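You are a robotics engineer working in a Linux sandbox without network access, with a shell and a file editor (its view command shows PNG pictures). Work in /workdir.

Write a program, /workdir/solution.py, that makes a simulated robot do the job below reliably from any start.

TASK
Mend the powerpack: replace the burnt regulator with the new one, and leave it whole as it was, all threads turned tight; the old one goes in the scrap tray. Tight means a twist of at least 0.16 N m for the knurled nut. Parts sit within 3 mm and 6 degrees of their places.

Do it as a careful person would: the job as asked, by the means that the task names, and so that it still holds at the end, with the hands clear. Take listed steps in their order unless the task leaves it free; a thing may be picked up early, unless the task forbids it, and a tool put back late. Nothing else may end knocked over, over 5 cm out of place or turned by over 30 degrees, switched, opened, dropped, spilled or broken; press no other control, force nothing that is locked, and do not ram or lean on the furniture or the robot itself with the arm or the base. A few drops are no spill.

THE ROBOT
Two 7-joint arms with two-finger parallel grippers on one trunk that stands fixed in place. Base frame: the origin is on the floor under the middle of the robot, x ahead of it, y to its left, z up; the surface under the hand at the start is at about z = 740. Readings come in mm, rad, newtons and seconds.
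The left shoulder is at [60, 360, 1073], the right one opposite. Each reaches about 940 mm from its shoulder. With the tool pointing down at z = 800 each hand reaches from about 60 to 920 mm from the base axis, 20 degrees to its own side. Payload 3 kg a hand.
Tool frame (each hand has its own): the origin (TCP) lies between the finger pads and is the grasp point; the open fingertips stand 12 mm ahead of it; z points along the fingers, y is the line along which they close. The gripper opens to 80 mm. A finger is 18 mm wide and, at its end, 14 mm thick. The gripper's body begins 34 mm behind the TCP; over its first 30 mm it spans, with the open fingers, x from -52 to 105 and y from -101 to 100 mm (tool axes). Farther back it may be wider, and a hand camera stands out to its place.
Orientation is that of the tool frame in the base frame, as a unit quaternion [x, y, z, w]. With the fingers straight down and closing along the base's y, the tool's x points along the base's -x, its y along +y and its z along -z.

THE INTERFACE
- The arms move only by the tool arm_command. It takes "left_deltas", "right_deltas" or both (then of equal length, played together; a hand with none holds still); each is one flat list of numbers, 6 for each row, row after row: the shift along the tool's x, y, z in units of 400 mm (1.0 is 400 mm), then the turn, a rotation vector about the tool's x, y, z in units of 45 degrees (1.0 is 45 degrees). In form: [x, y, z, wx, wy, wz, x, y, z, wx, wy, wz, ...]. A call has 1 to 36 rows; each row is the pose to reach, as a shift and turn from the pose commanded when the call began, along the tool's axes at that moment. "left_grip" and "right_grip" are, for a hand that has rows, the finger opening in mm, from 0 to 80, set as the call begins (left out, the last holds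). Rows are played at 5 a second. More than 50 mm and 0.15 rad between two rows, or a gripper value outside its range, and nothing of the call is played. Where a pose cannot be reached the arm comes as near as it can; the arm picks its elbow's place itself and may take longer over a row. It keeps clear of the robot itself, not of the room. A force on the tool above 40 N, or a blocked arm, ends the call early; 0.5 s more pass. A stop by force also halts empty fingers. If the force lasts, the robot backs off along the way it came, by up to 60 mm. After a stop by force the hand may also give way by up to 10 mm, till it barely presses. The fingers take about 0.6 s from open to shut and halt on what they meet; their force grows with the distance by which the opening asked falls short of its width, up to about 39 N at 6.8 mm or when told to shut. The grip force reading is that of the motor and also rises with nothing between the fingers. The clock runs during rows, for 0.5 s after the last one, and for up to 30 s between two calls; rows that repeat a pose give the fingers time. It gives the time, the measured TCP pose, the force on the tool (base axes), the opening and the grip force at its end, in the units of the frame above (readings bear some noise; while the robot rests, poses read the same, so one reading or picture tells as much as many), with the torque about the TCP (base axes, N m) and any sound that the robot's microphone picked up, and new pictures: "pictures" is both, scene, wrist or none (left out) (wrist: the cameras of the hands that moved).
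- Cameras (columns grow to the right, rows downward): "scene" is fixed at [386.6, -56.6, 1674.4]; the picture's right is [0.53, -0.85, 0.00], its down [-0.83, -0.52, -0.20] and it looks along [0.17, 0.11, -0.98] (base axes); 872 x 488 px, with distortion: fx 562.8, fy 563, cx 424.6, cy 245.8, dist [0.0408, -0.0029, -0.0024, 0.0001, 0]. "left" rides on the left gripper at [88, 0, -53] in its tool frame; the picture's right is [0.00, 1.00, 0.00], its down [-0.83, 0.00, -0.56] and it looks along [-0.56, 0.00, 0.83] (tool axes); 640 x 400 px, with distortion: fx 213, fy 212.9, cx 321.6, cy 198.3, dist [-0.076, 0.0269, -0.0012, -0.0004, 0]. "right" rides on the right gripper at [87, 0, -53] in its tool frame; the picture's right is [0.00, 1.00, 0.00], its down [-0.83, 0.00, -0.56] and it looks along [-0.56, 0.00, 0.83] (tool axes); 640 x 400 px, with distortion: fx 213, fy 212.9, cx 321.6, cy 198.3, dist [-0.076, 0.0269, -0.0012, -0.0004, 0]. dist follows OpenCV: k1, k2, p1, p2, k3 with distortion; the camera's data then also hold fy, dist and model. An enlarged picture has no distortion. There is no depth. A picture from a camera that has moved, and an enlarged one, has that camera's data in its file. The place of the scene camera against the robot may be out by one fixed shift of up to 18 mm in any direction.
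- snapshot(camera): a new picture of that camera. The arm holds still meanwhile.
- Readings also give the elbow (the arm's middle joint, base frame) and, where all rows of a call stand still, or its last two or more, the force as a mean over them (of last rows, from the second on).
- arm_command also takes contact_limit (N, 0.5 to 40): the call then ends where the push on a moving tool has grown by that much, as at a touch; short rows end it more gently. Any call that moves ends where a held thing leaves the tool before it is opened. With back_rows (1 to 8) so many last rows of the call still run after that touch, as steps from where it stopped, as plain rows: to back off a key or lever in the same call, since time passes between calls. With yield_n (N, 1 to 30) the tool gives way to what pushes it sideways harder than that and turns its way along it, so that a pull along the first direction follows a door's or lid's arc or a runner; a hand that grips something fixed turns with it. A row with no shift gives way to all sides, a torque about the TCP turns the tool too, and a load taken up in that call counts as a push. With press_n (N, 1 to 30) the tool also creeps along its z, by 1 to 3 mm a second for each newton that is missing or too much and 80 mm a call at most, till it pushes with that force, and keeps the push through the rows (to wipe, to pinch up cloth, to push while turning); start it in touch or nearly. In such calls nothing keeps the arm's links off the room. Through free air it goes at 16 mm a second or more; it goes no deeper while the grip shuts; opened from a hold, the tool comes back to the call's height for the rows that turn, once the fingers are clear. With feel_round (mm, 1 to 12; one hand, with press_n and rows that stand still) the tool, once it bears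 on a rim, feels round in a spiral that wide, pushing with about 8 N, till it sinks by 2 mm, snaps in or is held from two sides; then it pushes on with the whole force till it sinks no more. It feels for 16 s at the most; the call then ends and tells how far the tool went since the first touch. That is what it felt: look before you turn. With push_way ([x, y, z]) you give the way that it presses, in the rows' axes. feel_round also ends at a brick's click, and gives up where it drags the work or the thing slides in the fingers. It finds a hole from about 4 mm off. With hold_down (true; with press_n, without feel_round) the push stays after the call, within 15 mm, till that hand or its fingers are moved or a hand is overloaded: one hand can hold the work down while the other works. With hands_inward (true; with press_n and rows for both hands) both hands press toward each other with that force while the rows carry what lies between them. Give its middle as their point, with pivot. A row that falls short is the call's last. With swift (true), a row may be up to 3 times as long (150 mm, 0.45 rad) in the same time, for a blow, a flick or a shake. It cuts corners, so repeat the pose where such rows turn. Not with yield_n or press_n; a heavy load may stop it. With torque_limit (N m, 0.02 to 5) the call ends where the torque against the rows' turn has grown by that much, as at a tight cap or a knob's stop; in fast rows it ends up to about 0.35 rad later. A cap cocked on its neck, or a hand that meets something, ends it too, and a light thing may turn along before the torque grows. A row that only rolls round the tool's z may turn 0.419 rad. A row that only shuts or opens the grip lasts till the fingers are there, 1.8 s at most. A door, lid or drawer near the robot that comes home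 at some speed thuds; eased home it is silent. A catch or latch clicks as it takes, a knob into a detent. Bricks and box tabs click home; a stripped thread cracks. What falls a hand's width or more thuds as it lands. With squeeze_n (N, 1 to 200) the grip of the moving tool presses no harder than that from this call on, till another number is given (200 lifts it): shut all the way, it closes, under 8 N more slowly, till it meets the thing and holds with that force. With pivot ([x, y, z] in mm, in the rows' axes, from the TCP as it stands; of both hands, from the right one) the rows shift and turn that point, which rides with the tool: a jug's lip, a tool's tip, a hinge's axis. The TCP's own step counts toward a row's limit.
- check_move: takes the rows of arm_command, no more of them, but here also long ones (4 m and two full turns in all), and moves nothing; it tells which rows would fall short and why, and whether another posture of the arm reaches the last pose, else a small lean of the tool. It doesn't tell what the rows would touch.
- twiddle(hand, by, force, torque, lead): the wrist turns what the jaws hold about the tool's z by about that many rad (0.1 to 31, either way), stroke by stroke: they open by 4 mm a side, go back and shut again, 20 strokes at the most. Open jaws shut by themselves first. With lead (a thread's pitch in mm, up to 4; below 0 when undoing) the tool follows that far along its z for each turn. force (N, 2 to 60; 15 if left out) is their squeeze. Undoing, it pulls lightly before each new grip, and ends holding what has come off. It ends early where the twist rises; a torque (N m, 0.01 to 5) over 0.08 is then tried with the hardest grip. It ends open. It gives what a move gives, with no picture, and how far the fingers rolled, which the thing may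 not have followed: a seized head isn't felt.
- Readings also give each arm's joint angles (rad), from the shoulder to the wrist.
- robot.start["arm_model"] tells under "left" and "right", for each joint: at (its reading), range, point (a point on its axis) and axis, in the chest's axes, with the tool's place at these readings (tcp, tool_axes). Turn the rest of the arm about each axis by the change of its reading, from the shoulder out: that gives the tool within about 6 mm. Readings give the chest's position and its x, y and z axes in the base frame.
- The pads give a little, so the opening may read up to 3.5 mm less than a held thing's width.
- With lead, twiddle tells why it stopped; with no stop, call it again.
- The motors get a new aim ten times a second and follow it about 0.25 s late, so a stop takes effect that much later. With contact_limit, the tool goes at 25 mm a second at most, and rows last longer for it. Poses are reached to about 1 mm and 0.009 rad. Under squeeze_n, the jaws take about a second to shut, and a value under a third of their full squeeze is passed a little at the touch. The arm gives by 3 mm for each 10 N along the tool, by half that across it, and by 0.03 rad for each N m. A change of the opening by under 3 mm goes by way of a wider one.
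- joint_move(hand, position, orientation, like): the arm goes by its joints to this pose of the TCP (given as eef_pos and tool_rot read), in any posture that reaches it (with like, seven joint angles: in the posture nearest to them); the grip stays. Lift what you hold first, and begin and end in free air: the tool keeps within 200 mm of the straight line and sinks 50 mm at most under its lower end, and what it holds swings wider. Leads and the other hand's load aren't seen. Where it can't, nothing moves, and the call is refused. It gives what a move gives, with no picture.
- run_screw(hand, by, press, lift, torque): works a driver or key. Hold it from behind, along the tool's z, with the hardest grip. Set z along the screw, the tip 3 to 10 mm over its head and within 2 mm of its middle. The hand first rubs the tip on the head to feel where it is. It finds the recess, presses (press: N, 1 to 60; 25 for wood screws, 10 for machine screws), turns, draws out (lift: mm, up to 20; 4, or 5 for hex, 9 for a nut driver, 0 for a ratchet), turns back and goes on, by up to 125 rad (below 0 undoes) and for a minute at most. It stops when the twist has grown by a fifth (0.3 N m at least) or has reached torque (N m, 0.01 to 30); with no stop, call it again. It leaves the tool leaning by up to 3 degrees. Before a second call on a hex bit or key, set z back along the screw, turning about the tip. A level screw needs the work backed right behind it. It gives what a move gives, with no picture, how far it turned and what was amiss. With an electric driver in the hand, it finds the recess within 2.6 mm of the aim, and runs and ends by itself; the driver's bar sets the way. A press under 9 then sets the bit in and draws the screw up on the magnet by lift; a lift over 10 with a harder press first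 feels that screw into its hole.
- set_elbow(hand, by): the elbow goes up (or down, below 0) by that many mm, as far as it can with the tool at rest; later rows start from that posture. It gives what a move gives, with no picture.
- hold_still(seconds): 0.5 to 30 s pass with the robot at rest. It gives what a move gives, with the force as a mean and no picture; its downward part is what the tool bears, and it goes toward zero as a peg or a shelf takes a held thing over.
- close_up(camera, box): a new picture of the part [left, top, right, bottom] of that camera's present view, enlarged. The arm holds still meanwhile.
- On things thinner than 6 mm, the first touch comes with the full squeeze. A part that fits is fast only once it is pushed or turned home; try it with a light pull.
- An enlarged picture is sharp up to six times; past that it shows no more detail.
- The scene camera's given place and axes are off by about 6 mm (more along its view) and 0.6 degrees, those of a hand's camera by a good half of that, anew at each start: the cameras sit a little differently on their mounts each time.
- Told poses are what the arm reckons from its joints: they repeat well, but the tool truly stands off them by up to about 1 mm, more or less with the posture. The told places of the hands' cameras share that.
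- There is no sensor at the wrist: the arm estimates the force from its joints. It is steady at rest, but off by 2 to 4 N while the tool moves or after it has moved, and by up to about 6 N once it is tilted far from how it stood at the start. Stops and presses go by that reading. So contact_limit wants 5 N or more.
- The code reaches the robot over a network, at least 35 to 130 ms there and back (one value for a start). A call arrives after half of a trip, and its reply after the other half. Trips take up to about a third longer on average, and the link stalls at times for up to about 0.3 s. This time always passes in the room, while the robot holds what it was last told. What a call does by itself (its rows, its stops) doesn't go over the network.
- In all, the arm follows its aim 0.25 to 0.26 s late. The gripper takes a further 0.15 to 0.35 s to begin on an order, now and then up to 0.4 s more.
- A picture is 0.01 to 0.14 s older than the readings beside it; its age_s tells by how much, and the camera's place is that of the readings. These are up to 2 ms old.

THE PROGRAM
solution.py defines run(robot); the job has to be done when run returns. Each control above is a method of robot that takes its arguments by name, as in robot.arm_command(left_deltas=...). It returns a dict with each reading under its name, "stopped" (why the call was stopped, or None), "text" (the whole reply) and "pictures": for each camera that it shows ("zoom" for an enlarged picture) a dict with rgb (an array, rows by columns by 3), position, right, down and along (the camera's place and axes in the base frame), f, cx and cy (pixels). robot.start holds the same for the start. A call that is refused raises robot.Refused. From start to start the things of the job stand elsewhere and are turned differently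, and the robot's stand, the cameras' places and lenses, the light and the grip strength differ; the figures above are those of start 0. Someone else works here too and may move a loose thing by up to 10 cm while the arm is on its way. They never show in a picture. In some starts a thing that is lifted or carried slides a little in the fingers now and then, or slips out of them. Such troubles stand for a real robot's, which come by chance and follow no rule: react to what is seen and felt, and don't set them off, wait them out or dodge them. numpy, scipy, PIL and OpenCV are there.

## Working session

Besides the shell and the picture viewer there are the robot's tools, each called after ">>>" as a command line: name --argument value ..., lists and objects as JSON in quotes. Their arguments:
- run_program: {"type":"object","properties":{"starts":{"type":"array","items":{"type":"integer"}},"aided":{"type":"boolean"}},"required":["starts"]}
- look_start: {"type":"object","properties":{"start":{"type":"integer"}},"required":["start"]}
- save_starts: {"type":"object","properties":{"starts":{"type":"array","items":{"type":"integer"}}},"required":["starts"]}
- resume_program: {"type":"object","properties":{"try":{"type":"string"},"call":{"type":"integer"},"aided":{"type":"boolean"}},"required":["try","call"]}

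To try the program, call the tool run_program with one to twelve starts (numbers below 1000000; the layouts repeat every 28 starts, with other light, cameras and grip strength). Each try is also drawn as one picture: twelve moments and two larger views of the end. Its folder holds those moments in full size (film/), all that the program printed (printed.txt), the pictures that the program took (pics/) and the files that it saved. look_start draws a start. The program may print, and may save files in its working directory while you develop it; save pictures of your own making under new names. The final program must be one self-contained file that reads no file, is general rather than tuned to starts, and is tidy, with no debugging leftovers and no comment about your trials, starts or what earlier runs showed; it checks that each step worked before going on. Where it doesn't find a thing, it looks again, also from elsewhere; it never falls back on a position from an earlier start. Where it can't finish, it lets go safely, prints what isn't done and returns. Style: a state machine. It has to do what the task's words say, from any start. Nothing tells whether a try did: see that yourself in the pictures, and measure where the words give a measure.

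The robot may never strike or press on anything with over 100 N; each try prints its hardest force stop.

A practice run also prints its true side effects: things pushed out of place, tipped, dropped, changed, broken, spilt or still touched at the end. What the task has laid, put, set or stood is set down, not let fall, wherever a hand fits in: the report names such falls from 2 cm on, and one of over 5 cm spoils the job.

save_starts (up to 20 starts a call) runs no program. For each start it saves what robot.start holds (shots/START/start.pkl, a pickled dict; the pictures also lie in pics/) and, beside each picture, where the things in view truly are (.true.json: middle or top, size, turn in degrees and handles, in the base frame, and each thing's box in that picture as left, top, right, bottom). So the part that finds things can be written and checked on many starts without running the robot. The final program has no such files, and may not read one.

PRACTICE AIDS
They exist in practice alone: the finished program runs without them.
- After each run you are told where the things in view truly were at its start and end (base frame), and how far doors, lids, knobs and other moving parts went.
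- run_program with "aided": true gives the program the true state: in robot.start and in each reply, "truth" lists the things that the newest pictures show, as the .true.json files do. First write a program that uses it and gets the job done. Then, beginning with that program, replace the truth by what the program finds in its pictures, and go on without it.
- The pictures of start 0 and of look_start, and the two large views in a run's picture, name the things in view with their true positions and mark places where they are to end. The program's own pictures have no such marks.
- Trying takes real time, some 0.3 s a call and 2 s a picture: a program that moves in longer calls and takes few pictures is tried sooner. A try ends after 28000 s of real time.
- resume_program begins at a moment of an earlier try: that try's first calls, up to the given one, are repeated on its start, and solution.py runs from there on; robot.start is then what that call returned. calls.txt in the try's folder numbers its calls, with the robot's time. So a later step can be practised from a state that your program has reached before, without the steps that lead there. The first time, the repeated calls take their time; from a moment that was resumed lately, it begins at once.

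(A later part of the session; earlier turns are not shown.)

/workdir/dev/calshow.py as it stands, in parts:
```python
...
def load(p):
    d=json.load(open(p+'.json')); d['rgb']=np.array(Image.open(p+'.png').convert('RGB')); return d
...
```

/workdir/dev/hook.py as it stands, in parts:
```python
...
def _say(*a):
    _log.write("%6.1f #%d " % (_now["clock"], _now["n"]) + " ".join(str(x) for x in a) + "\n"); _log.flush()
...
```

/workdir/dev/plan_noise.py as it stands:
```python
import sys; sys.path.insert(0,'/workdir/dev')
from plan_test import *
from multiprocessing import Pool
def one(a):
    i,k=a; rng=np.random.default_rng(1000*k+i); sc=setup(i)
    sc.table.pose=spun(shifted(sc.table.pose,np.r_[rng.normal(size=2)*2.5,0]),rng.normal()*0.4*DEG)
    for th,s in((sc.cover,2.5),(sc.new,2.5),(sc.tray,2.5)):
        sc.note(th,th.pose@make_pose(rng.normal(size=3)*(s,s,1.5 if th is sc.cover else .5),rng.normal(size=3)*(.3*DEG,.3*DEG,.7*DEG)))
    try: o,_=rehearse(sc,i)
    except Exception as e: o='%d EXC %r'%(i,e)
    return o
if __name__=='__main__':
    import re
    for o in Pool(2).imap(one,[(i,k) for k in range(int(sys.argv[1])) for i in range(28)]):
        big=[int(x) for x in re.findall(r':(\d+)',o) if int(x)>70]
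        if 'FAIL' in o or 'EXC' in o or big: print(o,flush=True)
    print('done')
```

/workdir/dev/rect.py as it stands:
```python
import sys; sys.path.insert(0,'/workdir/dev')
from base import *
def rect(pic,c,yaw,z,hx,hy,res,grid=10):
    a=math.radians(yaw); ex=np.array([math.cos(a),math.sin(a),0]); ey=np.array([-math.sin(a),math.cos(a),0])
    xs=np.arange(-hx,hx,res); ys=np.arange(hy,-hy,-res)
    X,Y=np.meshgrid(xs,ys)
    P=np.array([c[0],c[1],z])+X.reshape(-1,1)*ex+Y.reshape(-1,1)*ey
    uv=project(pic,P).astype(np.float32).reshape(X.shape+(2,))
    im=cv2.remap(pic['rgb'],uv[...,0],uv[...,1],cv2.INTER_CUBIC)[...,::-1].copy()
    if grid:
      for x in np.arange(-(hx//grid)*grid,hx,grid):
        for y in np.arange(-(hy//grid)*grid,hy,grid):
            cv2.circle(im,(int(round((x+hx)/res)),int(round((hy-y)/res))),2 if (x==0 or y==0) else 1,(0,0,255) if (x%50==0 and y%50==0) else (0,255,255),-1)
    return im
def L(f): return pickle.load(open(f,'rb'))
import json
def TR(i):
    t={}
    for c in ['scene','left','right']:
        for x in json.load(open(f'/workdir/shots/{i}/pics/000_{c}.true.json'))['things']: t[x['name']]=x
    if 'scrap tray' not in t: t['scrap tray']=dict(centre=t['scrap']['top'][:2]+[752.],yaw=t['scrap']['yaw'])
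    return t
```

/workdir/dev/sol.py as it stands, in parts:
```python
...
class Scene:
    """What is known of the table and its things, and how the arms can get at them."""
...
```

```bash
cd /workdir && cat dev/src/60_crew.py; cat dev/build.py; cat dev/hook.py
```

```text
# ---------------------------------------------------------------- handling things

TRAVEL_Z = TABLE_Z + 95     # clear of all that stands on the table
HOVER = 70.0                # over a grasp, the height from which the camera has a good view
NEAR = 22.0                 # and the height at which the fingertips just clear the thing
HAND_ROOM = 30.0            # what a hand on its way is to keep off the wall
ELBOW_ROOM = 200.0          # and what its elbow is
SURE = 0.5                  # the share of a thing's edges that has to match
SURER = 0.6                 # and of one that may lie any way up
FIRM, HARDEST = 25, 200     # squeezes

# How a held thing may stray in the tool's axes; the nut lies in the grooves of the pads.
IN_HAND = (6, 0.3, 6, 0.01, 0.15, 0.01)
IN_GROOVES = (0.15, 0.15, 6, 0.005, 0.02, 0.005)

# Where else a part is tried that does not go on its seat, in the base's axes.
FEELERS = ((0, 0), (-0.9, 0), (0.9, 0), (0, -0.9), (0, 0.9), (0, 0))


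class Crew:
    """Both arms at the table: they look, pick up, lay down and seat."""

    def __init__(self, robot):
        self.robot = robot
        self.arms = [Arm(robot, hand) for hand in ("left", "right")]
        self.scene = Scene(self.arms)
        self.home = None        # the pose that the pack was moved away from

    # ------------------------------------------------------------ getting about

    @staticmethod
    def must(arm, arrived, doing):
        if not arrived:
            raise Setback(f"the {arm.hand} arm stopped {doing}: {arm.reading['stopped'] or 'out of reach'}")

    @staticmethod
    def above(arm, tool):
        """The tool pose raised till hand and load clear all that is on the table."""
        return shifted(tool, UP * max(TRAVEL_Z - arm.bulk(tool)[:, 2].min(), 0))

    def hover(self, arm, tool):
        return self.above(arm, shifted(tool, UP * HOVER))

    def fly(self, arm, goal, grip=None):
        """Go up, then across, clear of the wall and within reach, to a goal in free air."""
        table, start = self.scene.table, self.above(arm, arm.aim)
        if start[2, 3] > arm.aim[2, 3] + 4:
            self.must(arm, arm.move(start, 20), "rising")
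        reach, poses = max(arm.posture(start)[0], arm.posture(goal)[0], WRIST_EASY), [arm.aim]
        for pose in [start] + path(start, goal, 30, spin=arm.spin_between(start, goal)):
            pose = arm.drawn_in(self.above(arm, pose), reach)
            poses += path(poses[-1], table.off_wall(pose, arm.bulk(pose), HAND_ROOM), 45, 0.145)
        poses = poses[1:] + path(poses[-1], self.above(arm, goal), 10)
        while poses:
            count = self.mind_elbow(arm)
            self.must(arm, arm.play(poses[:count], grip), "on its way")
            poses, grip = poses[count:], None
        self.mind_elbow(arm)

    def mind_elbow(self, arm):
        """Raise an elbow that has swung out towards the wall; gives for how many rows it is safe now."""
        if self.scene.table.to_wall(arm.elbow) < ELBOW_ROOM:
            arm.raise_elbow()
        return max(int(self.scene.table.to_wall(arm.elbow) - ELBOW_ROOM) // 12, 5)

    def park(self, arm):
        self.fly(arm, tool_down((305, 271 * arm.side, 1150), -arm.side * 150 * DEG))
        arm.raise_elbow()
        arm.parked = True

    def travel(self, arm, goal, grip=None):
        """Fly to a goal, with the other arm out of the way."""
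        for other in self.arms:
            if other is not arm and not other.parked:
                self.park(other)
        arm.parked = False
        if arm.twisted:
            self.fly(arm, self.scene.lookout(arm, 0))
            arm.untwist()
        self.fly(arm, goal, grip)

    # ------------------------------------------------------------ looking

    def overview(self):
        """The view of the scene camera."""
        picture = self.robot.snapshot(camera="scene")["pictures"]["scene"]
        return View(picture, camera_pose(picture))

    def glance(self, arm, thing, pose, doubt):
        """The fit of a thing within doubt (mm) of this pose, from an enlarged picture, or None."""
        picture = arm.zoom(carry(pose, thing.corners(doubt + 3)))
        fit = picture and match(arm.view(picture), thing, pose, doubt)
        return fit if fit and fit.share >= SURE and fit.matched >= 16 else None

    def examine(self, arm, thing, pose):
        """The fit of a fallen part near this pose, whichever way up it lies, or None."""
        picture = arm.zoom(carry(pose, thing.corners(14)))
        fit = picture and recognise(arm.view(picture), thing, pose)
        sound = fit and fit.share >= SURER and fit.matched >= 16
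        return fit if sound and room(carry(fit.pose, thing.core()), self.scene.others(thing)) > INSIDE else None

    def spot(self, views, thing):
        """Fits of a thing in the arms' present views, up to the first one that convinces."""
        scene, fits = self.scene, []
        found = [(score, guess, arm) for arm, view in views.items() for foot in scene.heights(thing)
                 for score, guess in sightings(view, thing, scene.table, foot, scene.others(thing))]
        for _, guess, arm in sorted(found, key=lambda sighting: -sighting[0])[:7]:
            if thing.twofold and thing.pose is not None and guess[:3, 0] @ thing.pose[:3, 0] < 0:
                guess = spun(guess, math.pi)
            tumbled = thing.fallen and thing.solid
            fit = self.examine(arm, thing, guess) if tumbled else self.glance(arm, thing, guess, 12)
            if fit:
                fits.append(fit)
                if fit.convincing:
                    break
        return fits

    def find(self, thing, views=None):
        """Seek a thing from where the hands are, and then from one lookout after another."""
        thing.lost = True
        lookouts = [(arm, tool) for arm in sorted(self.arms, key=lambda arm: arm.parked)
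                    for tool in (self.scene.lookout(arm, along) for along in (0, 0.55, -0.55))
                    if arm.strain(tool) < math.inf]
        fits = self.spot(views or {arm: arm.snapshot() for arm in self.arms if not arm.parked}, thing)
        for arm, tool in lookouts:
            if any(fit.convincing or not thing.fallen for fit in fits):
                break
            self.travel(arm, tool)
            fits += self.spot({arm: arm.snapshot()}, thing)
        if not fits:
            thing.fallen = bool(thing.seat) and not thing.seated
            raise Setback(f"the {thing.name} is nowhere to be seen")
        self.scene.note(thing, max(fits, key=lambda fit: (fit.convincing, fit.merit)).pose)

    def locate(self, thing):
        """Find a thing that was lost, and see from close by how a fallen one lies."""
        if thing.lost:
            self.find(thing)
        if thing.fallen:
            arm, tool = self.scene.vantage(thing)
            self.travel(arm, tool, WIDEST)
            fit = thing.solid and self.examine(arm, thing, thing.pose)
            if fit:
                thing.pose = fit.pose
            if tilt_of(thing.pose) < TOPPLED:
                self.watch(arm, thing, 3 if fit else 8)
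                self.scene.settle(thing)

    def review(self):
        """See anew where the loose things lie."""
        for thing in self.scene.others(self.scene.base):
            if not (thing.seated or thing.fallen or thing.lost):
                self.find(thing)

    def watch(self, arm, thing, doubt):
        """Bring a thing's pose up to date; where it is gone, find it and begin the step anew."""
        fit = self.glance(arm, thing, thing.pose, doubt)
        if fit is None:
            if thing in self.scene.things:
                self.find(self.scene.anchor() if thing.seated else thing)
            raise Setback(f"the {thing.name} was not where it had been seen")
        self.scene.note(thing, fit.pose)
        if thing is self.scene.anchor():
            arm.learn_height(fit.pose[2, 3], thing.pose[2, 3])

    def check_load(self, arm):
        """Measure how the held thing sits in the fingers; False if the picture leaves that open."""
        thing = arm.load
        if not arm.holds():
            raise Setback(f"the {thing.name} has slipped from the fingers")
        view = arm.view(arm.zoom(carry(arm.pose @ arm.held, thing.corners(9))), load_hidden=False)
        grooved = thing is self.scene.nut
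        aside, leans = ([0], [0]) if grooved else (spaced(9, 1.5), range(-18, 19, 3))
        starts = [view.tool @ make_pose(shift, (0, lean * DEG, 0))
                  for shift in box_points(aside, [0], np.arange(-6, 15, 1.5)) for lean in leans]
        fit = view.best_fit(thing.edges.moved(arm.held), view.tool, starts, IN_GROOVES if grooved else IN_HAND)
        if fit.share >= SURE:
            arm.held = inverse(view.tool) @ fit.pose @ arm.held
        return fit.share >= SURE

    # ------------------------------------------------------------ picking up and letting go

    def reach_for(self, thing, grasp):
        """Bring the open fingers round a thing."""
        arm, scene, planned = grasp.arm, self.scene, thing.pose
        self.travel(arm, self.hover(arm, grasp.tool(planned)), grasp.opening)
        if thing.seated and thing is not scene.anchor():
            self.watch(arm, scene.anchor(), 8)
        self.watch(arm, thing, 8)
        tool = grasp.tool(thing.pose)
        if planned[:3, 0] @ thing.pose[:3, 0] < 0.8 or scene.effort(arm, tool, grasp.openings, thing) == math.inf:
            raise Setback(f"the {thing.name} lies otherwise than was planned for")
        self.must(arm, arm.move(shifted(tool, UP * NEAR), 15), "coming down")
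        self.watch(arm, thing, 2)
        tool = grasp.tool(thing.pose)
        over = shifted(tool, UP * NEAR)
        self.must(arm, arm.play([over] + path(over, tool, 5), contact_limit=8), f"at the {thing.name}")

    @staticmethod
    def grip(arm, thing, width, squeeze):
        arm.set_fingers(0, squeeze_n=squeeze)
        if not -3.5 < arm.gap - width < 2:
            raise Setback(f"the fingers did not close on the {thing.name}")

    def take(self, thing, grasp):
        """Lift the thing that is between the fingers, and see that it came along."""
        arm = grasp.arm
        self.grip(arm, thing, grasp.width, HARDEST if thing is self.scene.cover else FIRM)
        arm.load, arm.held, arm.width = thing, inverse(grasp.hold), arm.gap
        down, guided = arm.aim, 6 if self.scene.on_table(thing) else thing.entry + 4
        if not arm.rise(guided, 5, contact_limit=12, free=False) and arm.holds():
            arm.load = None
            arm.move(down, 5, contact_limit=20, free=False)
            raise Setback(f"the {thing.name} does not come free")
        thing.seated = thing.fallen = False
        self.must(arm, arm.move(self.above(arm, arm.aim), 20), f"lifting the {thing.name}")
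        self.check_load(arm)

    def fetch(self, thing, spots, suits):
        """Take up a thing by a grasp that suits one of its spots; gives the arm and that spot."""
        scene = self.scene
        for _ in range(3):
            plan = scene.plan(thing, spots(thing), suits)
            arm, goal = plan.grasp.arm, plan.goal
            if spots == scene.seat_spots and not plan.relay and not thing.fallen:
                # The pack is measured now, by the same hand, while that is still empty.
                stood = scene.base.pose
                self.travel(arm, self.hover(arm, goal @ plan.grasp.hold), plan.grasp.opening)
                self.watch(arm, scene.anchor(), 8)
                goal = scene.base.pose @ inverse(stood) @ goal
            self.reach_for(thing, plan.grasp)
            self.take(thing, plan.grasp)
            if not plan.relay:
                return arm, goal
            self.lay(arm, goal)
        raise Setback(f"no grasp suits the {thing.name}")

    def release(self, arm):
        """Open the fingers and draw the hand up and off."""
        if arm.shut:
            arm.set_fingers(round(arm.gap + 9))
        arm.load = None
        self.must(arm, arm.rise(NEAR, 8, contact_limit=10), "leaving")
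        self.must(arm, arm.move(self.above(arm, shifted(arm.aim, UP * (HOVER - NEAR))), 25), "leaving")

    def let_go(self):
        """Leave both hands empty and clear of the table; what they hold is set down."""
        for arm in self.arms:
            thing = arm.load
            if thing:
                thing.pose = arm.pose @ arm.held
                if arm.holds():
                    self.lay(arm, self.scene.resting_place(arm, self.scene.table_spots(thing)))
                else:
                    arm.load, thing.lost, thing.fallen = None, True, True
                    arm.set_fingers(round(arm.gap + 9))
            if self.above(arm, arm.aim)[2, 3] > arm.aim[2, 3] + 4:
                self.release(arm)

    # ------------------------------------------------------------ putting down

    def descend(self, arm, goal, height):
        """Bring the held thing down to that height over its goal, and measure it again."""
        tool = goal @ inverse(arm.held)
        over = at_height(tool, arm.aim[2, 3])
        poses = path(arm.aim, over, 10) + path(over, shifted(tool, UP * height), 5)
        self.must(arm, arm.play(poses, contact_limit=8), f"lowering the {arm.load.name}")
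        self.check_load(arm)

    @staticmethod
    def touch_down(arm, goal, height, push):
        """From that height, let the held thing down till it bears; gives how far over its goal it is."""
        tool = goal @ inverse(arm.held)
        over = shifted(tool, UP * height)
        arm.play(path(arm.aim, over, 5) + path(over, shifted(tool, UP * -3.5), 1.5), contact_limit=push, free=False)
        if not arm.holds():
            raise Setback(f"the {arm.load.name} has slipped from the fingers")
        arm.aim = arm.pose
        return arm.pose[2, 3] - tool[2, 3]

    def set_down(self, arm, goal):
        """Bring the held thing to a goal on the table or in the tray, and let go once it bears."""
        thing = arm.load
        self.travel(arm, self.above(arm, goal @ inverse(arm.held)))
        self.check_load(arm)
        self.scene.tried.append(replace(thing, pose=goal))
        self.descend(arm, goal, 6)
        if self.touch_down(arm, goal, 6, 6) > 4:
            raise Setback(f"something is in the way of the {thing.name}")
        self.scene.tried.clear()
        thing.pose = levelled(goal, carry(goal, thing.underside())[:, 2].min())
        self.release(arm)

    def lay(self, arm, goal):
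        """Set the held thing down, and see that it stays there."""
        thing = arm.load
        self.set_down(arm, goal)
        self.watch(arm, thing, 8)

    def insert(self, arm, goal, caught=lambda: True):
        """Bring the held part down on its seat; caught is a further test that it is there."""
        thing, anchor = arm.load, self.scene.anchor()
        self.travel(arm, self.hover(arm, goal @ inverse(arm.held)))
        known = self.check_load(arm) or thing.round
        if not known or carry(arm.held, (thing.handle[0], 0, thing.size[2]))[2] > 7:
            raise Setback(f"the {thing.name} does not sit well enough in the fingers")
        if thing is not self.scene.cover:
            seen = self.glance(arm, anchor, anchor.pose, 3)
            if seen is None or apart(seen.pose, anchor.pose) > 4:
                raise Setback("the pack has been moved")
        clear = thing.entry + 4
        self.descend(arm, goal, clear)
        for feeler in FEELERS:
            aside = self.scene.base.pose[:3, :2] @ feeler
            height = self.touch_down(arm, shifted(goal, aside), clear, 9)
            self.check_load(arm)
            if height < 2 and tilt_of(arm.pose @ arm.held) < 3 * DEG and caught():
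                return
            self.must(arm, arm.rise(clear - height, 5, free=False), f"lifting the {thing.name}")
            self.check_load(arm)
        raise Setback(f"the {thing.name} does not go on its seat")

    # ------------------------------------------------------------ making things handy

    def move_pack(self, goal, within):
        """Carry the pack just off the table, till it stands that near the goal."""
        scene, grip, anchor = self.scene, self.scene.grip_of_pack(), self.scene.anchor()
        while np.linalg.norm(offset(scene.base.pose, goal) * (1, 1, 0, 0, 0, 40)) > within:
            grasp = scene.pack_grasp(goal)
            arm = grasp.arm
            self.reach_for(grip, grasp)
            self.grip(arm, grip, grasp.width, HARDEST)
            if self.home is None:
                self.home = scene.base.pose
            start, end = arm.aim, goal @ inverse(scene.base.pose) @ arm.aim
            self.must(arm, arm.rise(12, 2, free=False), "lifting the pack")
            arm.play(path(arm.aim, shifted(end, UP * 12), 4, 0.03), free=False)
            arm.rise(start[2, 3] - 5 - arm.aim[2, 3], 1.5, contact_limit=10, free=False)
            scene.note(anchor, arm.pose @ inverse(start) @ anchor.pose)
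            self.release(arm)
            self.watch(arm, anchor, 8)
            within += 1.5

    def clear_way(self, part):
        """Where no hand gets at a loose part, move cover and pack off it; tells whether that was needed."""
        scene, cover = self.scene, self.scene.cover
        if part.seated or part is cover or scene.takes(part):
            return False
        if cover.seated or room(carry(part.pose, part.corners()), [cover]) < 90:
            clearing = replace(part, size=(190, 190, 60))
            self.lay(*self.fetch(cover, lambda thing: scene.table_spots(thing, [clearing]), is_upright))
        if not scene.takes(part):
            self.move_pack(scene.place_off(part), 6)
        return True

    def make_ready(self, thing):
        """Locate a part and make it fit to be taken; a toppled one is tipped from face to face."""
        scene = self.scene
        for _ in range(6):
            self.locate(thing)
            if tilt_of(thing.pose) < TOPPLED:
                if self.clear_way(thing):
                    self.lay(*self.fetch(thing, scene.table_spots, lambda grasp: True))
                return
            if not thing.solid:
                break
            lying, top = thing.as_it_lies()
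            scene.settle(lying)
            self.clear_way(lying)
            thing.lost = True
            plan = scene.tipping(lying, top)
            self.reach_for(lying, plan.grasp)
            self.take(lying, plan.grasp)
            self.set_down(plan.grasp.arm, plan.goal)
        raise Setback(f"the {thing.name} does not come upright")
import glob,sys
src=''.join(open(f).read() for f in sorted(glob.glob('/workdir/dev/src/*.py')))
open('/workdir/dev/sol.py','w').write(src)
if len(sys.argv)>1:
    open('/workdir/solution.py','w').write(src+''.join(open('/workdir/dev/'+a+'.py').read() for a in sys.argv[1:] if a!='clean'))


# ================================================================ dev hook
import time as _time, pickle as _pickle, traceback as _tb
_log = None
_truth = {}
_now = dict(clock=0.0, n=0, job=None)
_NAMES = {"cover": "powerpack cover"}
def _say(*a):
    _log.write("%6.1f #%d " % (_now["clock"], _now["n"]) + " ".join(str(x) for x in a) + "\n"); _log.flush()
def _r(v, n=1): return "[" + " ".join("%.*f" % (n, x) for x in np.ravel(v)) + "]"
def _true(thing):
    t = _truth.get(_NAMES.get(thing.name, thing.name))
    if t is None or "centre" not in t: return None
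    return flat_pose(*t["centre"][:2], t["foot_top_z"][0], t["yaw"] * DEG), t["tilt"]
def _err(thing, pose):
    if _now["job"] and thing not in _now["job"].scene.things and pose is not None and thing.name in _truth:
        return "MID %s tilt %.1f/%s" % (_r(carry(pose, thing.middle) - _truth[thing.name]["centre"]), tilt_of(pose) / DEG, _truth[thing.name]["tilt"])
    t = _true(thing)
    if t is None or pose is None: return ""
    return "ERR %s yaw %.1f tilt %.1f/%s" % (_r(pose[:3, 3] - t[0][:3, 3]), 0 if thing.round else wrap(yaw_of(pose) - yaw_of(t[0])) / DEG, tilt_of(pose) / DEG, t[1])
class _Robot:
    def __init__(s, robot): s._r = robot; s.start = robot.start; s.Refused = robot.Refused
    def __getattr__(s, name):
        def call(**kw):
            try: r = getattr(s._r, name)(**kw)
            except s.Refused as e:
                _say("REFUSED", name, e); raise
            _now["n"] += 1; _now["clock"] = r.get("clock", _now["clock"])
            t = r.get("truth")
            if t is not None:
                for x in (t["things"] if isinstance(t, dict) else t):
                    o = _truth.get(x["name"])
                    if o and "centre" in x and np.linalg.norm(np.subtract(o["centre"], x["centre"])) > 6 and "MAKE_ROOM" != _now.get("state") != "PUT_BACK" and not any(a.load and _NAMES.get(a.load.name, a.load.name) == x["name"] for a in _now["job"].arms):
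                        _say("   TRUTH moved", x["name"], o["centre"], o["yaw"], "->", x["centre"], x["yaw"], x["tilt"])
                    _truth[x["name"]] = x
            if name in ("close_up", "snapshot"):
                _now["pic"] = list(r["pictures"].values())[0]
            elif name == "arm_command":
                h = "left" if "left_deltas" in kw else "right"
                q = Rotation.from_quat(r[h + "_tool_rot"]).as_matrix(); tab = _now["job"].scene.table
                extra = [x for x in r["text"].split("\n") if x and not x.startswith(("left", "right", "chest", "clock", "stopped", "truth"))]
                _say(" ", h[0], len(kw[h + "_deltas"]) // 6, {k: v for k, v in kw.items() if "deltas" not in k}, _r(r[h + "_eef_pos"]), "yaw %.0f" % (math.atan2(q[1, 0], q[0, 0]) / DEG),
                     "F", _r(r[h + "_wrist_force"]), "Tz %.2f" % r[h + "_ft_torque"][2], "gap", r[h + "_finger_gap"], r[h + "_gripper_force"], "J" + _r(r[h + "_joint angles"]), "E" + _r(r[h + "_elbow"], 0),
                     "ELBOW %.0f" % tab.to_wall(np.array(r[h + "_elbow"])) if tab and tab.to_wall(np.array(r[h + "_elbow"])) < 165 else "",
                     "STOP " + r["stopped"][:90] if r["stopped"] else "", str(extra)[:200] if extra else "")
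            else: _say(" ", name.upper(), kw["hand"], _r(r[kw["hand"] + "_eef_pos"]), "J" + _r(r[kw["hand"] + "_joint angles"]), "E" + _r(r[kw["hand"] + "_elbow"], 0), r["stopped"] or "", [x for x in r["text"].split("\n") if x and not x.startswith(("left", "right", "chest", "clock", "stopped", "truth"))])
            return r
        return call
def _wrap(cls, name, before=None, after=None):
    f = getattr(cls, name)
    def g(self, *a, **k):
        if before: before(self, *a, **k)
        r = f(self, *a, **k)
        if after: after(r, self, *a, **k)
        return r
    setattr(cls, name, g)
def _bf(r, self, *a, **k): _now["fit"] = r
_match = match
def match(*a, **k):
    _now["fit"] = _match(*a, **k); return _now["fit"]
_wrap(View, "best_fit", after=_bf)
def _keep(tag, **k):
    _pickle.dump(dict(pic=_now["pic"], truth=dict(_truth), **k), open("%s_%03d.pkl" % (tag, _now["n"]), "wb"))
def _gl(r, self, arm, thing, pose, doubt, *a, **k):
    f = _now["fit"]
    _say("glance", thing.name, "share %.2f/%d" % (f.share, f.shown), "NONE" if r is None else "", "m%.0f" % f.merit, "step", _r(f.pose[:3, 3] - pose[:3, 3]), "%.1f" % (wrap(yaw_of(f.pose) - yaw_of(pose)) / DEG), _err(thing, f.pose), "load" if arm.load else "",
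         "REL " + _r(offset(self.scene.seat_of(thing), f.pose) * [1, 1, 1, 57, 57, 57], 2) if thing.seat and self.scene.base.pose is not None and np.linalg.norm(offset(self.scene.seat_of(thing), f.pose)[:3]) < 5 and thing is not self.scene.anchor() else "")
    if f.share < 0.62 or thing.name == "heat sink": _keep("gl", thing=thing.name, pose=pose, mount=arm.mount, gap=arm.gap, doubt=doubt)
_wrap(Crew, "glance", after=_gl)
_check = Crew.check_load
def _cl(self, arm):
    h = arm.held
    try: return _check(self, arm)
    finally:
        f = _now["fit"]; o = offset(inverse(h), inverse(arm.held))
        _say("load", arm.load.name, "share %.2f/%d" % (f.share, f.shown), "step", _r(arm.held[:3, 3] - h[:3, 3]), _r(o[3:] / DEG), _err(arm.load, arm.pose @ arm.held))
        if f.share < 0.62: _keep("ld", thing=arm.load.name, held=h, mount=arm.mount, gap=arm.gap)
Crew.check_load = _cl
_td = Crew.touch_down
def _td2(arm, goal, *a):
    r = _td(arm, goal, *a); _say("lower", arm.load.name, "height %.1f" % r, "off", _r(offset(goal, arm.pose @ arm.held) * [1, 1, 1, 57, 57, 57])); return r
Crew.touch_down = staticmethod(_td2)
_wrap(Crew, "spot", after=lambda r, s, views, thing: _say("spot", thing.name, *["%.2f/%.0f%s" % (f.share, f.merit, _r(f.pose[:3, 3], 0)) for f in r], _err(thing, r[-1].pose) if r else "NOTHING"))
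_wrap(Arm, "calibrate", after=lambda r, s: _say("calibrate", s.hand, r, "share %.2f" % _now["fit"].share, _r(offset(MOUNT, s.mount)[:3], 2)))
_wrap(Scene, "plan", after=lambda p, s, thing, *a: _say("plan", thing.name, p.grasp.arm.hand, "turn %.0f lean %.0f skew %.0f" % (yaw_of(p.grasp.hold) / DEG, p.grasp.lean / DEG, p.grasp.skew / DEG), "cost %.0f" % p.cost, "RELAY" if p.relay else "", _r(p.goal[:3, 3], 0)))
def _ex(r, self, arm, thing, pose):
    t = _truth.get(thing.name)
    _say("examine", thing.name, None if r is None else "share %.2f/%d merit %.0f tilt %.0f at %s" % (r.share, r.shown, r.merit, tilt_of(r.pose) / DEG, _r(carry(r.pose, thing.middle))), "TRUE %s %s" % (t["tilt"], t["centre"]) if t else "")
    if r is None or not t or abs(tilt_of(r.pose) / DEG - t["tilt"]) > 12: _keep("ex", thing=thing.name, pose=pose, mount=arm.mount, gap=arm.gap)
_wrap(Crew, "examine", after=_ex)
_wrap(Scene, "tipping", after=lambda p, s, thing, top: _say("TIP", thing.name, _r(thing.size), p.grasp.arm.hand, "turn %.0f lean %.0f by %.0f left %.0f cost %.0f" % (yaw_of(p.grasp.hold) / DEG, p.grasp.lean / DEG, tilt_of(p.goal) / DEG, math.acos(np.clip(p.goal[2, :3] @ top, -1, 1)) / DEG, p.cost), _r(p.goal[:3, 3], 0)))
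_wrap(Scene, "roomier_place", after=lambda p, s, h: _say("roomier", None if p is None else _r(offset(h, p) * [1, 1, 1, 57, 57, 57], 0)))
for _s in State:
    if _s is not State.DONE: _wrap(Job, _s.name.lower(), before=lambda self, _s=_s: _now.update(state=_s.name) or _say("=====", _s.name, "turns %.2f" % self.scene.undone, "real %.0f" % (_time.time() - _now["t0"])))
_wrap(Job, "__init__", after=lambda r, self, robot: _now.update(job=self))
_Setback_init = Setback.__init__
def _si(self, *a):
    _say("!!!!! SETBACK", *a); _Setback_init(self, *a)
Setback.__init__ = _si
_run = run
def run(robot):
    global _log
    _log = open("log.txt", "w"); _now["t0"] = _time.time()
    for x in (lambda t: t["things"] if isinstance(t, dict) else t)(robot.start.get("truth") or []): _truth[x["name"]] = x
    try: _run(_Robot(robot))
    except Exception:
        _say(_tb.format_exc()); raise
    _say("END real %.0f" % (_time.time() - _now["t0"]))
```

```bash
cd /workdir && (time timeout 500 python3 dev/plan_test.py) 2>&1 | tail -50; cat dev/tips.py | head -40
```

```text
0 h20 nut r 80 | knur r165:9 | cove r0:3 | heat l0:6 | burn l0:0 | new l180:1 | heat l0:0 | cove l0:0 | knur r165:8 1s
1 h11 nut l 115 | knur l0:2 | cove l0:3 | heat l0:7 | burn l0:1 | new l0:1 | heat l0:1 | cove l0:0 | knur l0:0 1s
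2 h9 nut r 155 | knur r0:3 | cove r0:3 | heat r0:7 | burn l0t24:9 | new l180:1 | heat r0:4 | cove r0:1 | knur r-15:0 1s
3 h9 nut r 155 | knur r0:3 | cove r0:3 | heat r0:6 | burn r0:0 | new r0p10:4 | heat r0:0 | cove r0:1 | knur r-15:0 1s
4 shift 28 0(r0:0) inf>9 nut l 155 | knur l180:2 | cove l180:8 | heat l180:3 | burn l180:2 | new ~l0:14 l180:3 | heat l180:1 | cove l180:3 | knur l180:0 4s
5 h9 nut r 155 | knur r0:2 | cove r0:8 | heat r0:2 | burn l0t24:11 | new r0:4 | heat r0:0 | cove r0:0 | knur r0:0 1s
6 h9 nut l 155 | knur l180:3 | cove l180:9 | heat r0:5 | burn l180t24:9 | new r0s15p-10:24[w9] | heat r0:0 | cove r0:1 | knur l-165:3 1s
7 h9 nut l 155 | knur l180:3 | cove l180:9 | heat l180:5 | burn l180:1 | new ~l90p-20:43[w11] l180:1 | heat l180:1 | cove l180:3 | knur l180:0 1s
8 shift 42 -15(l-90p-10:5) inf>9 nut l 145 | knur l-90:4 | cove l0:4 | heat l0:6 | burn l0:1 | new l0:1 | heat l0:1 | cove l0:1 | knur l-75:0 3s
9 h9 nut r 155 | knur r0:2 | cove r0:7 | heat r0:4 | burn r0:0 | new r180:6[b-0] | heat r0:0 | cove r0:1 | knur r0:0 1s
10 h9 nut r 155 | knur r0:3 | cove r0:6 | heat l180:9 | burn l180t8:4 | new r0:4 | heat l180:5 | cove r0:4 | knur r0:0 1s
11 h9 nut l 155 | knur l180:3 | cove l0:4 | heat l180:4 | burn l180t24:6 | new ~l-90p10:33 l180:1 | heat l180:1 | cove l0:2 | knur l180:0 1s
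12 h9 nut l 155 | knur l0:2 | cove l0:3 | heat l0:5 | burn l0t8:3 | new l0p10:10 | heat l0:1 | cove l0:1 | knur l15:0 1s
13 h9 nut r 155 | knur r0:2 | cove l180:30 | heat l180:3 | burn l180:1 | new l180:2 | heat l180:1 | cove l180:4 | knur r0:3 1s
14 h9 nut r 155 | knur r0:2 | cove r0:11 | heat r0:7 | burn l180:4 | new r0:4 | heat r0:1 | cove r0:1 | knur r0:0 1s
15 h9 nut r 155 | knur r0:2 | cove r0:7 | heat r0:2 | burn l0t8:8 | new l0:3 | heat r0:3 | cove r0:1 | knur r-15:0 1s
16 shift 42 0(r-90:3[w13]) inf>9 nut r 155 | knur r-15:5 | cove r0:3 | heat r0p-10:9 | burn l0p-10:15[r695] | new r180:8 | heat r0p-10:5 | cove r0:1 | knur r-45:0 3s
17 h9 nut r 155 | knur r0:2 | cove r0:10 | heat r0:3 | burn l0t8:6 | new ~l90:21 l0:0 | heat r0:4 | cove r0:0 | knur r0:0 1s
18 h16 nut r 105 | knur r-45:3 | cove r0:24[w13] | heat r0:6[w13] | burn r0:4[w13] | new r0s-15:21[w13] | heat r0:3[w13] | cove r0:6[w13] | knur r-45:0 1s
19 h9 nut l 155 | knur l180:3 | cove l180:5 | heat l180:6 | burn l180t8:3 | new ~r180:18 r0:1 | heat l180:4 | cove l180:3 | knur l-165:0 1s
20 shift 28 -15(r0:0) inf>11 nut l 155 | knur l180:2 | cove l180:8[w13] | heat l180:6[w13] | burn l180:3[w13] | new l180:14[w8] | heat l180:3[w13] | cove l180:5[w13] | knur l180:0 3s
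21 h9 nut r 155 | knur r0:2 | cove r0:12 | heat r0:5 | burn l180t8:6 | new l0p10:8 | heat l0:1 | cove l0:1 | knur r0:3 1s
22 h9 nut l 155 | knur l180:2 | cove l180:9 | heat l180:4 | burn l180:1 | new r0s-15p-10:23[w5] | heat l180:3 | cove l180:3 | knur l180:0 1s
23 h9 nut l 155 | knur l0:3 | cove l0:3 | heat r0:5 | burn l0t8:6 | new ~r-90p-10:37[w15] r0:1 | heat r0:0 | cove r0:1 | knur l45:3 1s
24 h21 nut l 110 | knur l-90:3 | cove l0:10[w10] | heat l0:11[w10] | burn l0:8[w10] | new l180:8[w10] | heat l0:7[w10] | cove l0:8[w10] | knur l-75:1 1s
25 h9 nut l 155 | knur l180:3 | cove l180:6 | heat l180:6 | burn l180:1 | new l180:1 | heat l180:1 | cove l180:3 | knur l180:0 1s
26 h9 nut r 155 | knur r0:2 | cove r0:12 | heat r0:4 | burn ~r0:38 l0p-10t24:19[r691] | new r0p-10:9 | heat r0:1 | cove r0:1 | knur r15:0 1s
27 shift 42 0(r-75p-20:13) inf>9 nut r 155 | knur r0:2 | cove r0:3 | heat r0:5 | burn l0p-10:14[r693] | new r0:3 | heat r0:1 | cove r0:1 | knur r0:0 2s

real	0m43.551s
user	0m42.766s
sys	0m0.988s


import random as _random
def _topple(job, part, times):
    scene = job.scene
    for k in range(times):
        job.locate(part)
        lying, top = part.as_it_lies(); scene.settle(lying)
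        plan = scene.tipping(lying, -top)
        part.lost = part.fallen = True
        job.reach_for(lying, plan.grasp); job.take(lying, plan.grasp); job.set_down(plan.grasp.arm, plan.goal)
        plan.grasp.arm.snapshot(); _say("TOPPLED", _truth[part.name]); print("TOPPLED", part.name, _truth[part.name]["tilt"])
    job.locate(part)

def _after(name, parts):
    f = getattr(Job, name); done = []
    def g(self):
        f(self)
        if not done and _now.get("state") == name.upper():
            done.append(1)
            for part in parts(self.scene):
                try: _topple(self, part, 2)
                except Setback as e: print("TOPPLE FAILED", e); self.let_go()
    setattr(Job, name, g)
_after("undo_nut", lambda s: [s.nut])
_after("lift_sink", lambda s: [s.sink, s.new])
```

```bash
cd /workdir && cat dev/src/70_job.py
```

```text
# ---------------------------------------------------------------- the job

TIGHT = 0.3             # N m: the twist to which the nut is turned, well over what counts as tight
LEAST_TIGHT = 0.2       # and what will do where the fingers slip before that
LAST_NIP = 15 * DEG     # a further turn, which makes up for the doubt in the twist's reading
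NEARLY_OFF = 4.5        # turns undone, from which on the nut is tried with a pull
MOST_SETBACKS = 9       # in any one state


class State(Enum):
    """The steps of the job, in their order."""
    SURVEY = "find the table and the things on it"
    MAKE_ROOM = "draw the pack off the wall if the hands need the room"
    UNDO_NUT = "undo the nut and lay it aside"
    LIFT_COVER = "lay the cover aside"
    LIFT_SINK = "lay the heat sink aside"
    SCRAP_OLD = "put the burnt regulator in the scrap tray"
    FIT_NEW = "seat the new regulator"
    FIT_SINK = "seat the heat sink"
    FIT_COVER = "seat the cover"
    START_NUT = "start the nut on its thread"
    TIGHTEN_NUT = "turn the nut tight"
    PUT_BACK = "put the pack back where it stood"
    WITHDRAW = "take the hands clear"
    DONE = "nothing"

    def onward(self):
        """This state and those after it."""
        states = list(State)
        return states[states.index(self):]


class Job(Crew):
    """One method for each state; it ends well or raises a Setback."""

    def survey(self):
        scene = self.scene
        unsure = [arm for arm in self.arms if not arm.calibrate()]
        views = {arm: arm.snapshot() for arm in self.arms}
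        scene.table = Table.find(views.values()) or Table.find([self.overview()])
        if scene.table is None:
            raise Setback("the table is not in sight")
        for arm in unsure:
            self.travel(arm, scene.lookout(arm, 0))
            arm.calibrate()
        for thing in (scene.cover, scene.new, scene.tray):
            self.find(thing, None if any(arm.parked for arm in self.arms) else views)

    def make_room(self):
        goal = self.scene.roomier_place(self.scene.base.pose if self.home is None else self.home)
        if goal is not None:
            self.move_pack(goal, 6)

    def undo_nut(self):
        scene, nut = self.scene, self.scene.nut
        self.make_ready(nut)
        if not nut.seated:
            self.lay_aside(nut, scene.nut_spots)
            return
        arm, sweep = self.reach_for_nut(undoing=True)
        # One that has only slipped on to its stud comes off without a turn.
        angle = 0 if scene.undone > NEARLY_OFF else sweep
        while True:
            self.stroke(arm, -angle, HARDEST if scene.undone < 0.3 else FIRM, 0.4)
            if scene.undone > NEARLY_OFF and self.nut_is_free(arm):
                break
            if scene.undone > 3 * THREAD_TURNS:
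                raise Setback("the nut does not come off")
            self.swing_back(arm, angle)
            angle = sweep
        scene.undone = THREAD_TURNS
        hold = tool_down((0, 0, nut.handle[1]), 0)
        nut.pose = arm.aim @ inverse(hold)
        self.take(nut, Grasp(arm, hold, arm.gap))
        self.lay(arm, scene.resting_place(arm, scene.nut_spots(nut)))

    def lift_cover(self):
        self.lay_aside(self.scene.cover, self.scene.table_spots)

    def lift_sink(self):
        self.lay_aside(self.scene.sink, self.scene.table_spots)

    def scrap_old(self):
        scene, old, tray = self.scene, self.scene.old, self.scene.tray
        self.locate(tray)
        self.locate(old)
        # One that has slipped into the tray is set down anew only where that is easy.
        easy = tilt_of(old.pose) < TOPPLED and any(grasp.cost < BRUSH_COST for grasp in scene.takes(old))
        if easy or not scene.in_tray(old):
            self.make_ready(old)
            arm, goal = self.fetch(old, scene.tray_spots, lambda grasp: True)
            goal = inverse(tray.pose) @ goal
            self.travel(arm, self.above(arm, tray.pose @ goal @ inverse(arm.held)))
            self.watch(arm, tray, 12)
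            self.lay(arm, tray.pose @ goal)
            self.watch(arm, tray, 4)
        if not scene.in_tray(old):
            raise Setback("the burnt regulator is not in the tray")
        scene.things.remove(old)

    def fit_new(self):
        self.fit(self.scene.new)

    def fit_sink(self):
        self.fit(self.scene.sink)

    def fit_cover(self):
        self.fit(self.scene.cover)

    def start_nut(self):
        scene, nut = self.scene, self.scene.nut
        self.make_ready(nut)
        if nut.seated:
            # It has slipped on to its stud, and may sit cocked there.
            self.undo_nut()
        self.fit(scene.cover)       # in case it had to come off for the hand to get at the nut
        scene.undone = THREAD_TURNS
        strokes = self.strokes()
        arm, goal = self.fetch(nut, scene.seat_spots, lambda grasp: grasp.arm is strokes.arm and not grasp.lean)
        sweep = strokes.last - strokes.first

        def takes_thread():
            arm.roll(sweep, 0.14, press_n=4, free=False)
            if arm.holds() and not self.nut_is_free(arm):
                return True
            arm.roll(-sweep, free=False)
            return False

        self.insert(arm, spun(goal, strokes.last - yaw_of(goal @ inverse(arm.held))), takes_thread)
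        nut.seated, scene.undone = True, THREAD_TURNS - sweep / math.tau
        self.release(arm)

    def tighten_nut(self):
        scene = self.scene
        arm, sweep = self.reach_for_nut(undoing=False)
        while scene.undone > 0:
            turned = self.stroke(arm, min(sweep, math.tau * scene.undone + 0.1), FIRM, 0.3, 0.25)
            self.swing_back(arm, -turned)
            if turned < 0.1:
                break
        self.twist_home(arm, sweep)

    def put_back(self):
        if self.home is not None:
            self.move_pack(self.home, 1.5)
            if self.scene.strokes().arm:
                self.twist_home(*self.reach_for_nut(undoing=False))

    def withdraw(self):
        for arm in self.arms:
            if self.scene.table and not arm.parked:
                self.park(arm)

    def left_to_do(self, state):
        """The steps from this one on, less those that are not needed."""
        needless = {State.PUT_BACK: self.home is None, State.WITHDRAW: all(arm.parked for arm in self.arms)}
        return [step.value for step in state.onward()[:-1] if not needless.get(step)]

    # ------------------------------------------------------------ what the states share

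    def lay_aside(self, part, spots):
        self.make_ready(part)
        if not self.scene.on_table(part):
            self.lay(*self.fetch(part, spots, is_upright))

    def fit(self, part):
        scene = self.scene
        self.make_ready(part)
        if part.seated:
            return
        arm, goal = self.fetch(part, scene.seat_spots, is_upright)
        self.insert(arm, goal)
        part.pose, part.fallen = goal, True
        self.release(arm)
        self.watch(arm, part, 3)
        scene.settle(part)
        if not part.seated:
            raise Setback(f"the {part.name} is not on its seat")

    # ------------------------------------------------------------ the nut on its stud

    def strokes(self):
        strokes = self.scene.strokes()
        if strokes.arm is None:
            raise Setback("no hand can turn the nut where the pack stands")
        return strokes

    def reach_for_nut(self, undoing):
        """Bring the open fingers round the nut, ready for a stroke; gives the arm and its sweep."""
        nut, strokes = self.scene.nut, self.strokes()
        nut.pose = self.scene.seat_of(nut)
        hold = tool_down((0, 0, nut.handle[1]), (strokes.first if undoing else strokes.last) - yaw_of(nut.pose))
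        self.reach_for(nut, Grasp(strokes.arm, hold, nut.handle[3]))
        return strokes.arm, strokes.last - strokes.first

    def stroke(self, arm, angle, squeeze, turn, torque=None):
        """Grip the nut and turn it in rows of that turn, up to the torque; gives how far it went."""
        self.grip(arm, self.scene.nut, self.scene.nut.handle[3], squeeze)
        before = arm.aim
        arm.roll(angle, turn, free=False, **({"torque_limit": torque} if torque else {}))
        turned = offset(before, arm.aim)[5]
        self.scene.undone -= turned / math.tau
        return turned

    def swing_back(self, arm, angle):
        """Open the fingers, turn them back round the nut and follow it along its thread."""
        scene, nut = self.scene, self.scene.nut
        arm.set_fingers(NUT_OPENING)
        self.must(arm, arm.roll(angle), "turning back")
        place = (*nut.pose[:2, 3], scene.seat_of(nut)[2, 3] + nut.handle[1])
        self.must(arm, arm.move(tool_down(place, yaw_of(arm.aim))), "at the nut")

    @staticmethod
    def nut_is_free(arm):
        """Pull lightly at the gripped nut, and once more if it gives; a free one stays raised."""
        down, before = arm.aim, arm.pose[2, 3]
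        for least in (0.35, 1.8):
            arm.rise(2.2, free=False)
            if arm.pose[2, 3] - before < least:
                arm.move(down, free=False)
                return False
        return True

    def twist_home(self, arm, sweep):
        """Turn the nut slowly with the hardest grip, till three times running the twist rises to tight."""
        sweep, twist, stops = min(sweep, 60 * DEG), TIGHT, 0
        for _ in range(20):
            turned = self.stroke(arm, sweep, HARDEST, 0.04, twist)
            stops = stops + 1 if "torque" in (arm.reading["stopped"] or "") else 0
            self.swing_back(arm, -turned)
            if stops == 3:
                self.swing_back(arm, -self.stroke(arm, LAST_NIP, HARDEST, 0.04, twist + 0.15))
                self.scene.undone = 0
                self.release(arm)
                return
            if not stops and self.scene.undone < -0.25:
                twist = max(twist - 0.04, LEAST_TIGHT)
        raise Setback("the nut does not get tight")


def run(robot):
    job, state, setbacks = Job(robot), State.SURVEY, 0
    while state is not State.DONE and setbacks <= MOST_SETBACKS + 2:
        try:
            if setbacks:
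                job.let_go()
            if setbacks >= MOST_SETBACKS:
                job.withdraw()
                break
            if setbacks >= 2:
                job.review()
            getattr(job, state.name.lower())()
            state, setbacks = state.onward()[1], 0
        except (Setback, robot.Refused) as setback:
            print(f"Setback while trying to {state.value}: {setback}.")
            setbacks += 1
    if state is State.DONE:
        print("The powerpack is mended.")
    else:
        print("Not done:", "; ".join(job.left_to_do(state)) + ".")
```

```bash
cd /workdir && ls shots | head -80 | tr '\n' ' '; python3 - <<'E'
import pickle
for s in (1,):
    d=pickle.load(open(f'/workdir/shots/{s}/start.pkl','rb'))
    print(d['left_eef_pos'],d['right_eef_pos'])
E
(time timeout 300 python3 dev/plan_noise.py 2) 2>&1 | tail -12; ls -d run* tr* 2>/dev/null | tail -5
```

```text
0 1 10 11 12 13 138 14 15 16 17 18 19 199 2 20 21 22 226 23 233 24 25 26 27 3 4 5 509128 6 634673 679856 7 71860 8 837402 9 900 901 902 903 904 905 906 907 908 909 910 911 912 913 914 915 916 917 918 919 [466.5, 239.5, 1060.0] [429.9, -225.2, 1034.5]
done

real	0m42.943s
user	1m21.550s
sys	0m1.685s
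runs
```

```bash
cd /workdir && cat > dev/dead.py <<'E'


_ts = Scene.table_spots
_dead = dict(on=False, used=False)
def _ts2(self, thing, reserved=()):
    poses, costs = _ts(self, thing, reserved)
    if _dead["on"] and thing is self.sink and thing.seated:
        near = np.linalg.norm(poses[:, :2, 3] - (346, 5), axis=1) < 25
        _say("DEAD spots", near.sum())
        if near.any(): return poses[near], costs[near]
    return poses, costs
Scene.table_spots = _ts2
_run2 = run
def run(robot):
    _dead["on"] = abs(robot.start["left_eef_pos"][0] - 466.5) < 1 and abs(robot.start["right_eef_pos"][0] - 429.9) < 1
    _run2(robot)
E
python3 dev/build.py hook dead
```

```text
(no output)
```

>>> run_program --starts '[1,509128,634673,837402]' --aided true

```text
start 1: the program ran to its end; ended at 772 s after 704 calls; force stops 0; side effects: none; picture: runs/052_start1/film.png
truly, at the start (base frame, mm): powerpack base middle [638.0, -39.0, 776.0], turned -177.0 degrees; new regulator middle [394.0, 18.0, 748.0], turned -143.0 degrees; powerpack cover middle [638.0, -39.0, 785.0], turned -177.0 degrees; knurled nut middle [652.0, -38.0, 812.0], turned -177.0 degrees; scrap top [503.0, 105.0, 744.0], turned -131.0 degrees; scrap tray middle [503.0, 105.0, 752.0], turned -131.0 degrees
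truly, at the end (base frame, mm): powerpack base middle [638.0, -39.0, 776.0], turned -177.0 degrees; new regulator middle [394.0, 18.0, 748.0], turned -143.0 degrees; powerpack cover middle [619.0, -41.0, 803.0], turned -177.0 degrees; knurled nut middle [455.0, -46.0, 747.0], turned -118.0 degrees; scrap top [503.0, 105.0, 744.0], turned -131.0 degrees
Setback while trying to lay the cover aside: the left arm stopped lifting the cover: stopped in row 4 (left hand): the held thing left the tool; the commanded pose is now the measured one.
Setback while trying to lay the cover aside: the cover was not where it had been seen.
Setback while trying to lay the cover aside: the cover was not where it had been seen.
Setback while trying to lay the cover aside: the cover was not where it had been seen.
Setback while trying to lay the cover aside: the cover was not where it had been seen.
Setback while trying to lay the cover aside: the cover is nowhere to be seen.
Setback while trying to lay the cover aside: the cover is nowhere to be seen.
Setback while trying to lay the cover aside: the cover is nowhere to be seen.
Setback while trying to lay the cover aside: the cover is nowhere to be seen.
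Not done: lay the cover aside; lay the heat sink aside; put the burnt regulator in the scrap tray; seat the new regulator; seat the heat sink; seat the cover; start the nut on its thread; turn the nut tight.

start 509128: the program ran to its end; ended at 610 s after 447 calls; force stops 0; side effects: none; picture: runs/052_start509128/film.png
truly, at the start (base frame, mm): powerpack base middle [697.0, -63.0, 776.0], turned -93.0 degrees; new regulator middle [538.0, -124.0, 748.0], turned 80.0 degrees; powerpack cover middle [697.0, -63.0, 785.0], turned -93.0 degrees; knurled nut middle [697.0, -49.0, 812.0], turned -93.0 degrees; scrap top [626.0, 108.0, 744.0], turned 30.0 degrees; scrap tray middle [626.0, 108.0, 752.0], turned 30.0 degrees
truly, at the end (base frame, mm): powerpack base middle [697.0, -63.0, 776.0], turned -93.0 degrees; new regulator middle [695.0, -109.0, 769.0], turned -93.0 degrees; powerpack cover middle [697.0, -63.0, 785.0], turned -93.0 degrees; knurled nut middle [698.0, -49.0, 812.0], turned -32.0 degrees; burnt regulator middle [610.0, 101.0, 752.0], turned -60.0 degrees; scrap top [626.0, 108.0, 744.0], turned 30.0 degrees
The powerpack is mended.

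start 634673: the program ran to its end; ended at 512 s after 354 calls; force stops 0; side effects: none; picture: runs/052_start634673/film.png
truly, at the start (base frame, mm): powerpack base middle [663.0, 24.0, 776.0], turned -102.0 degrees; new regulator middle [449.0, -106.0, 748.0], turned -93.0 degrees; powerpack cover middle [663.0, 24.0, 785.0], turned -102.0 degrees; knurled nut middle [666.0, 37.0, 812.0], turned -102.0 degrees; scrap top [753.0, 230.0, 744.0], turned -135.0 degrees; scrap tray middle [753.0, 230.0, 752.0], turned -135.0 degrees
truly, at the end (base frame, mm): powerpack base middle [663.0, 23.0, 776.0], turned -102.0 degrees; new regulator middle [654.0, -21.0, 769.0], turned -102.0 degrees; powerpack cover middle [664.0, 23.0, 785.0], turned -102.0 degrees; knurled nut middle [666.0, 37.0, 812.0], turned -117.0 degrees; burnt regulator middle [753.0, 229.0, 752.0], turned 45.0 degrees; scrap top [753.0, 230.0, 744.0], turned -135.0 degrees
The powerpack is mended.

start 837402: the program ran to its end; ended at 607 s after 400 calls; force stops 0; side effects: none; picture: runs/052_start837402/film.png
truly, at the start (base frame, mm): powerpack base middle [650.0, 20.0, 776.0], turned -110.0 degrees; new regulator middle [676.0, -220.0, 748.0], turned -114.0 degrees; powerpack cover middle [650.0, 20.0, 785.0], turned -110.0 degrees; knurled nut middle [655.0, 33.0, 812.0], turned -110.0 degrees; scrap top [859.0, 124.0, 744.0], turned -135.0 degrees
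truly, at the end (base frame, mm): powerpack base middle [651.0, 21.0, 776.0], turned -110.0 degrees; new regulator middle [636.0, -22.0, 769.0], turned -110.0 degrees; powerpack cover middle [652.0, 22.0, 785.0], turned -110.0 degrees; knurled nut middle [656.0, 34.0, 812.0], turned -44.0 degrees; burnt regulator middle [844.0, 113.0, 752.0], turned -47.0 degrees; scrap top [859.0, 124.0, 744.0], turned -135.0 degrees
Setback while trying to seat the cover: the right arm stopped lifting the cover: stopped in row 5 (right hand): the held thing left the tool; the commanded pose is now the measured one.
The powerpack is mended.
```

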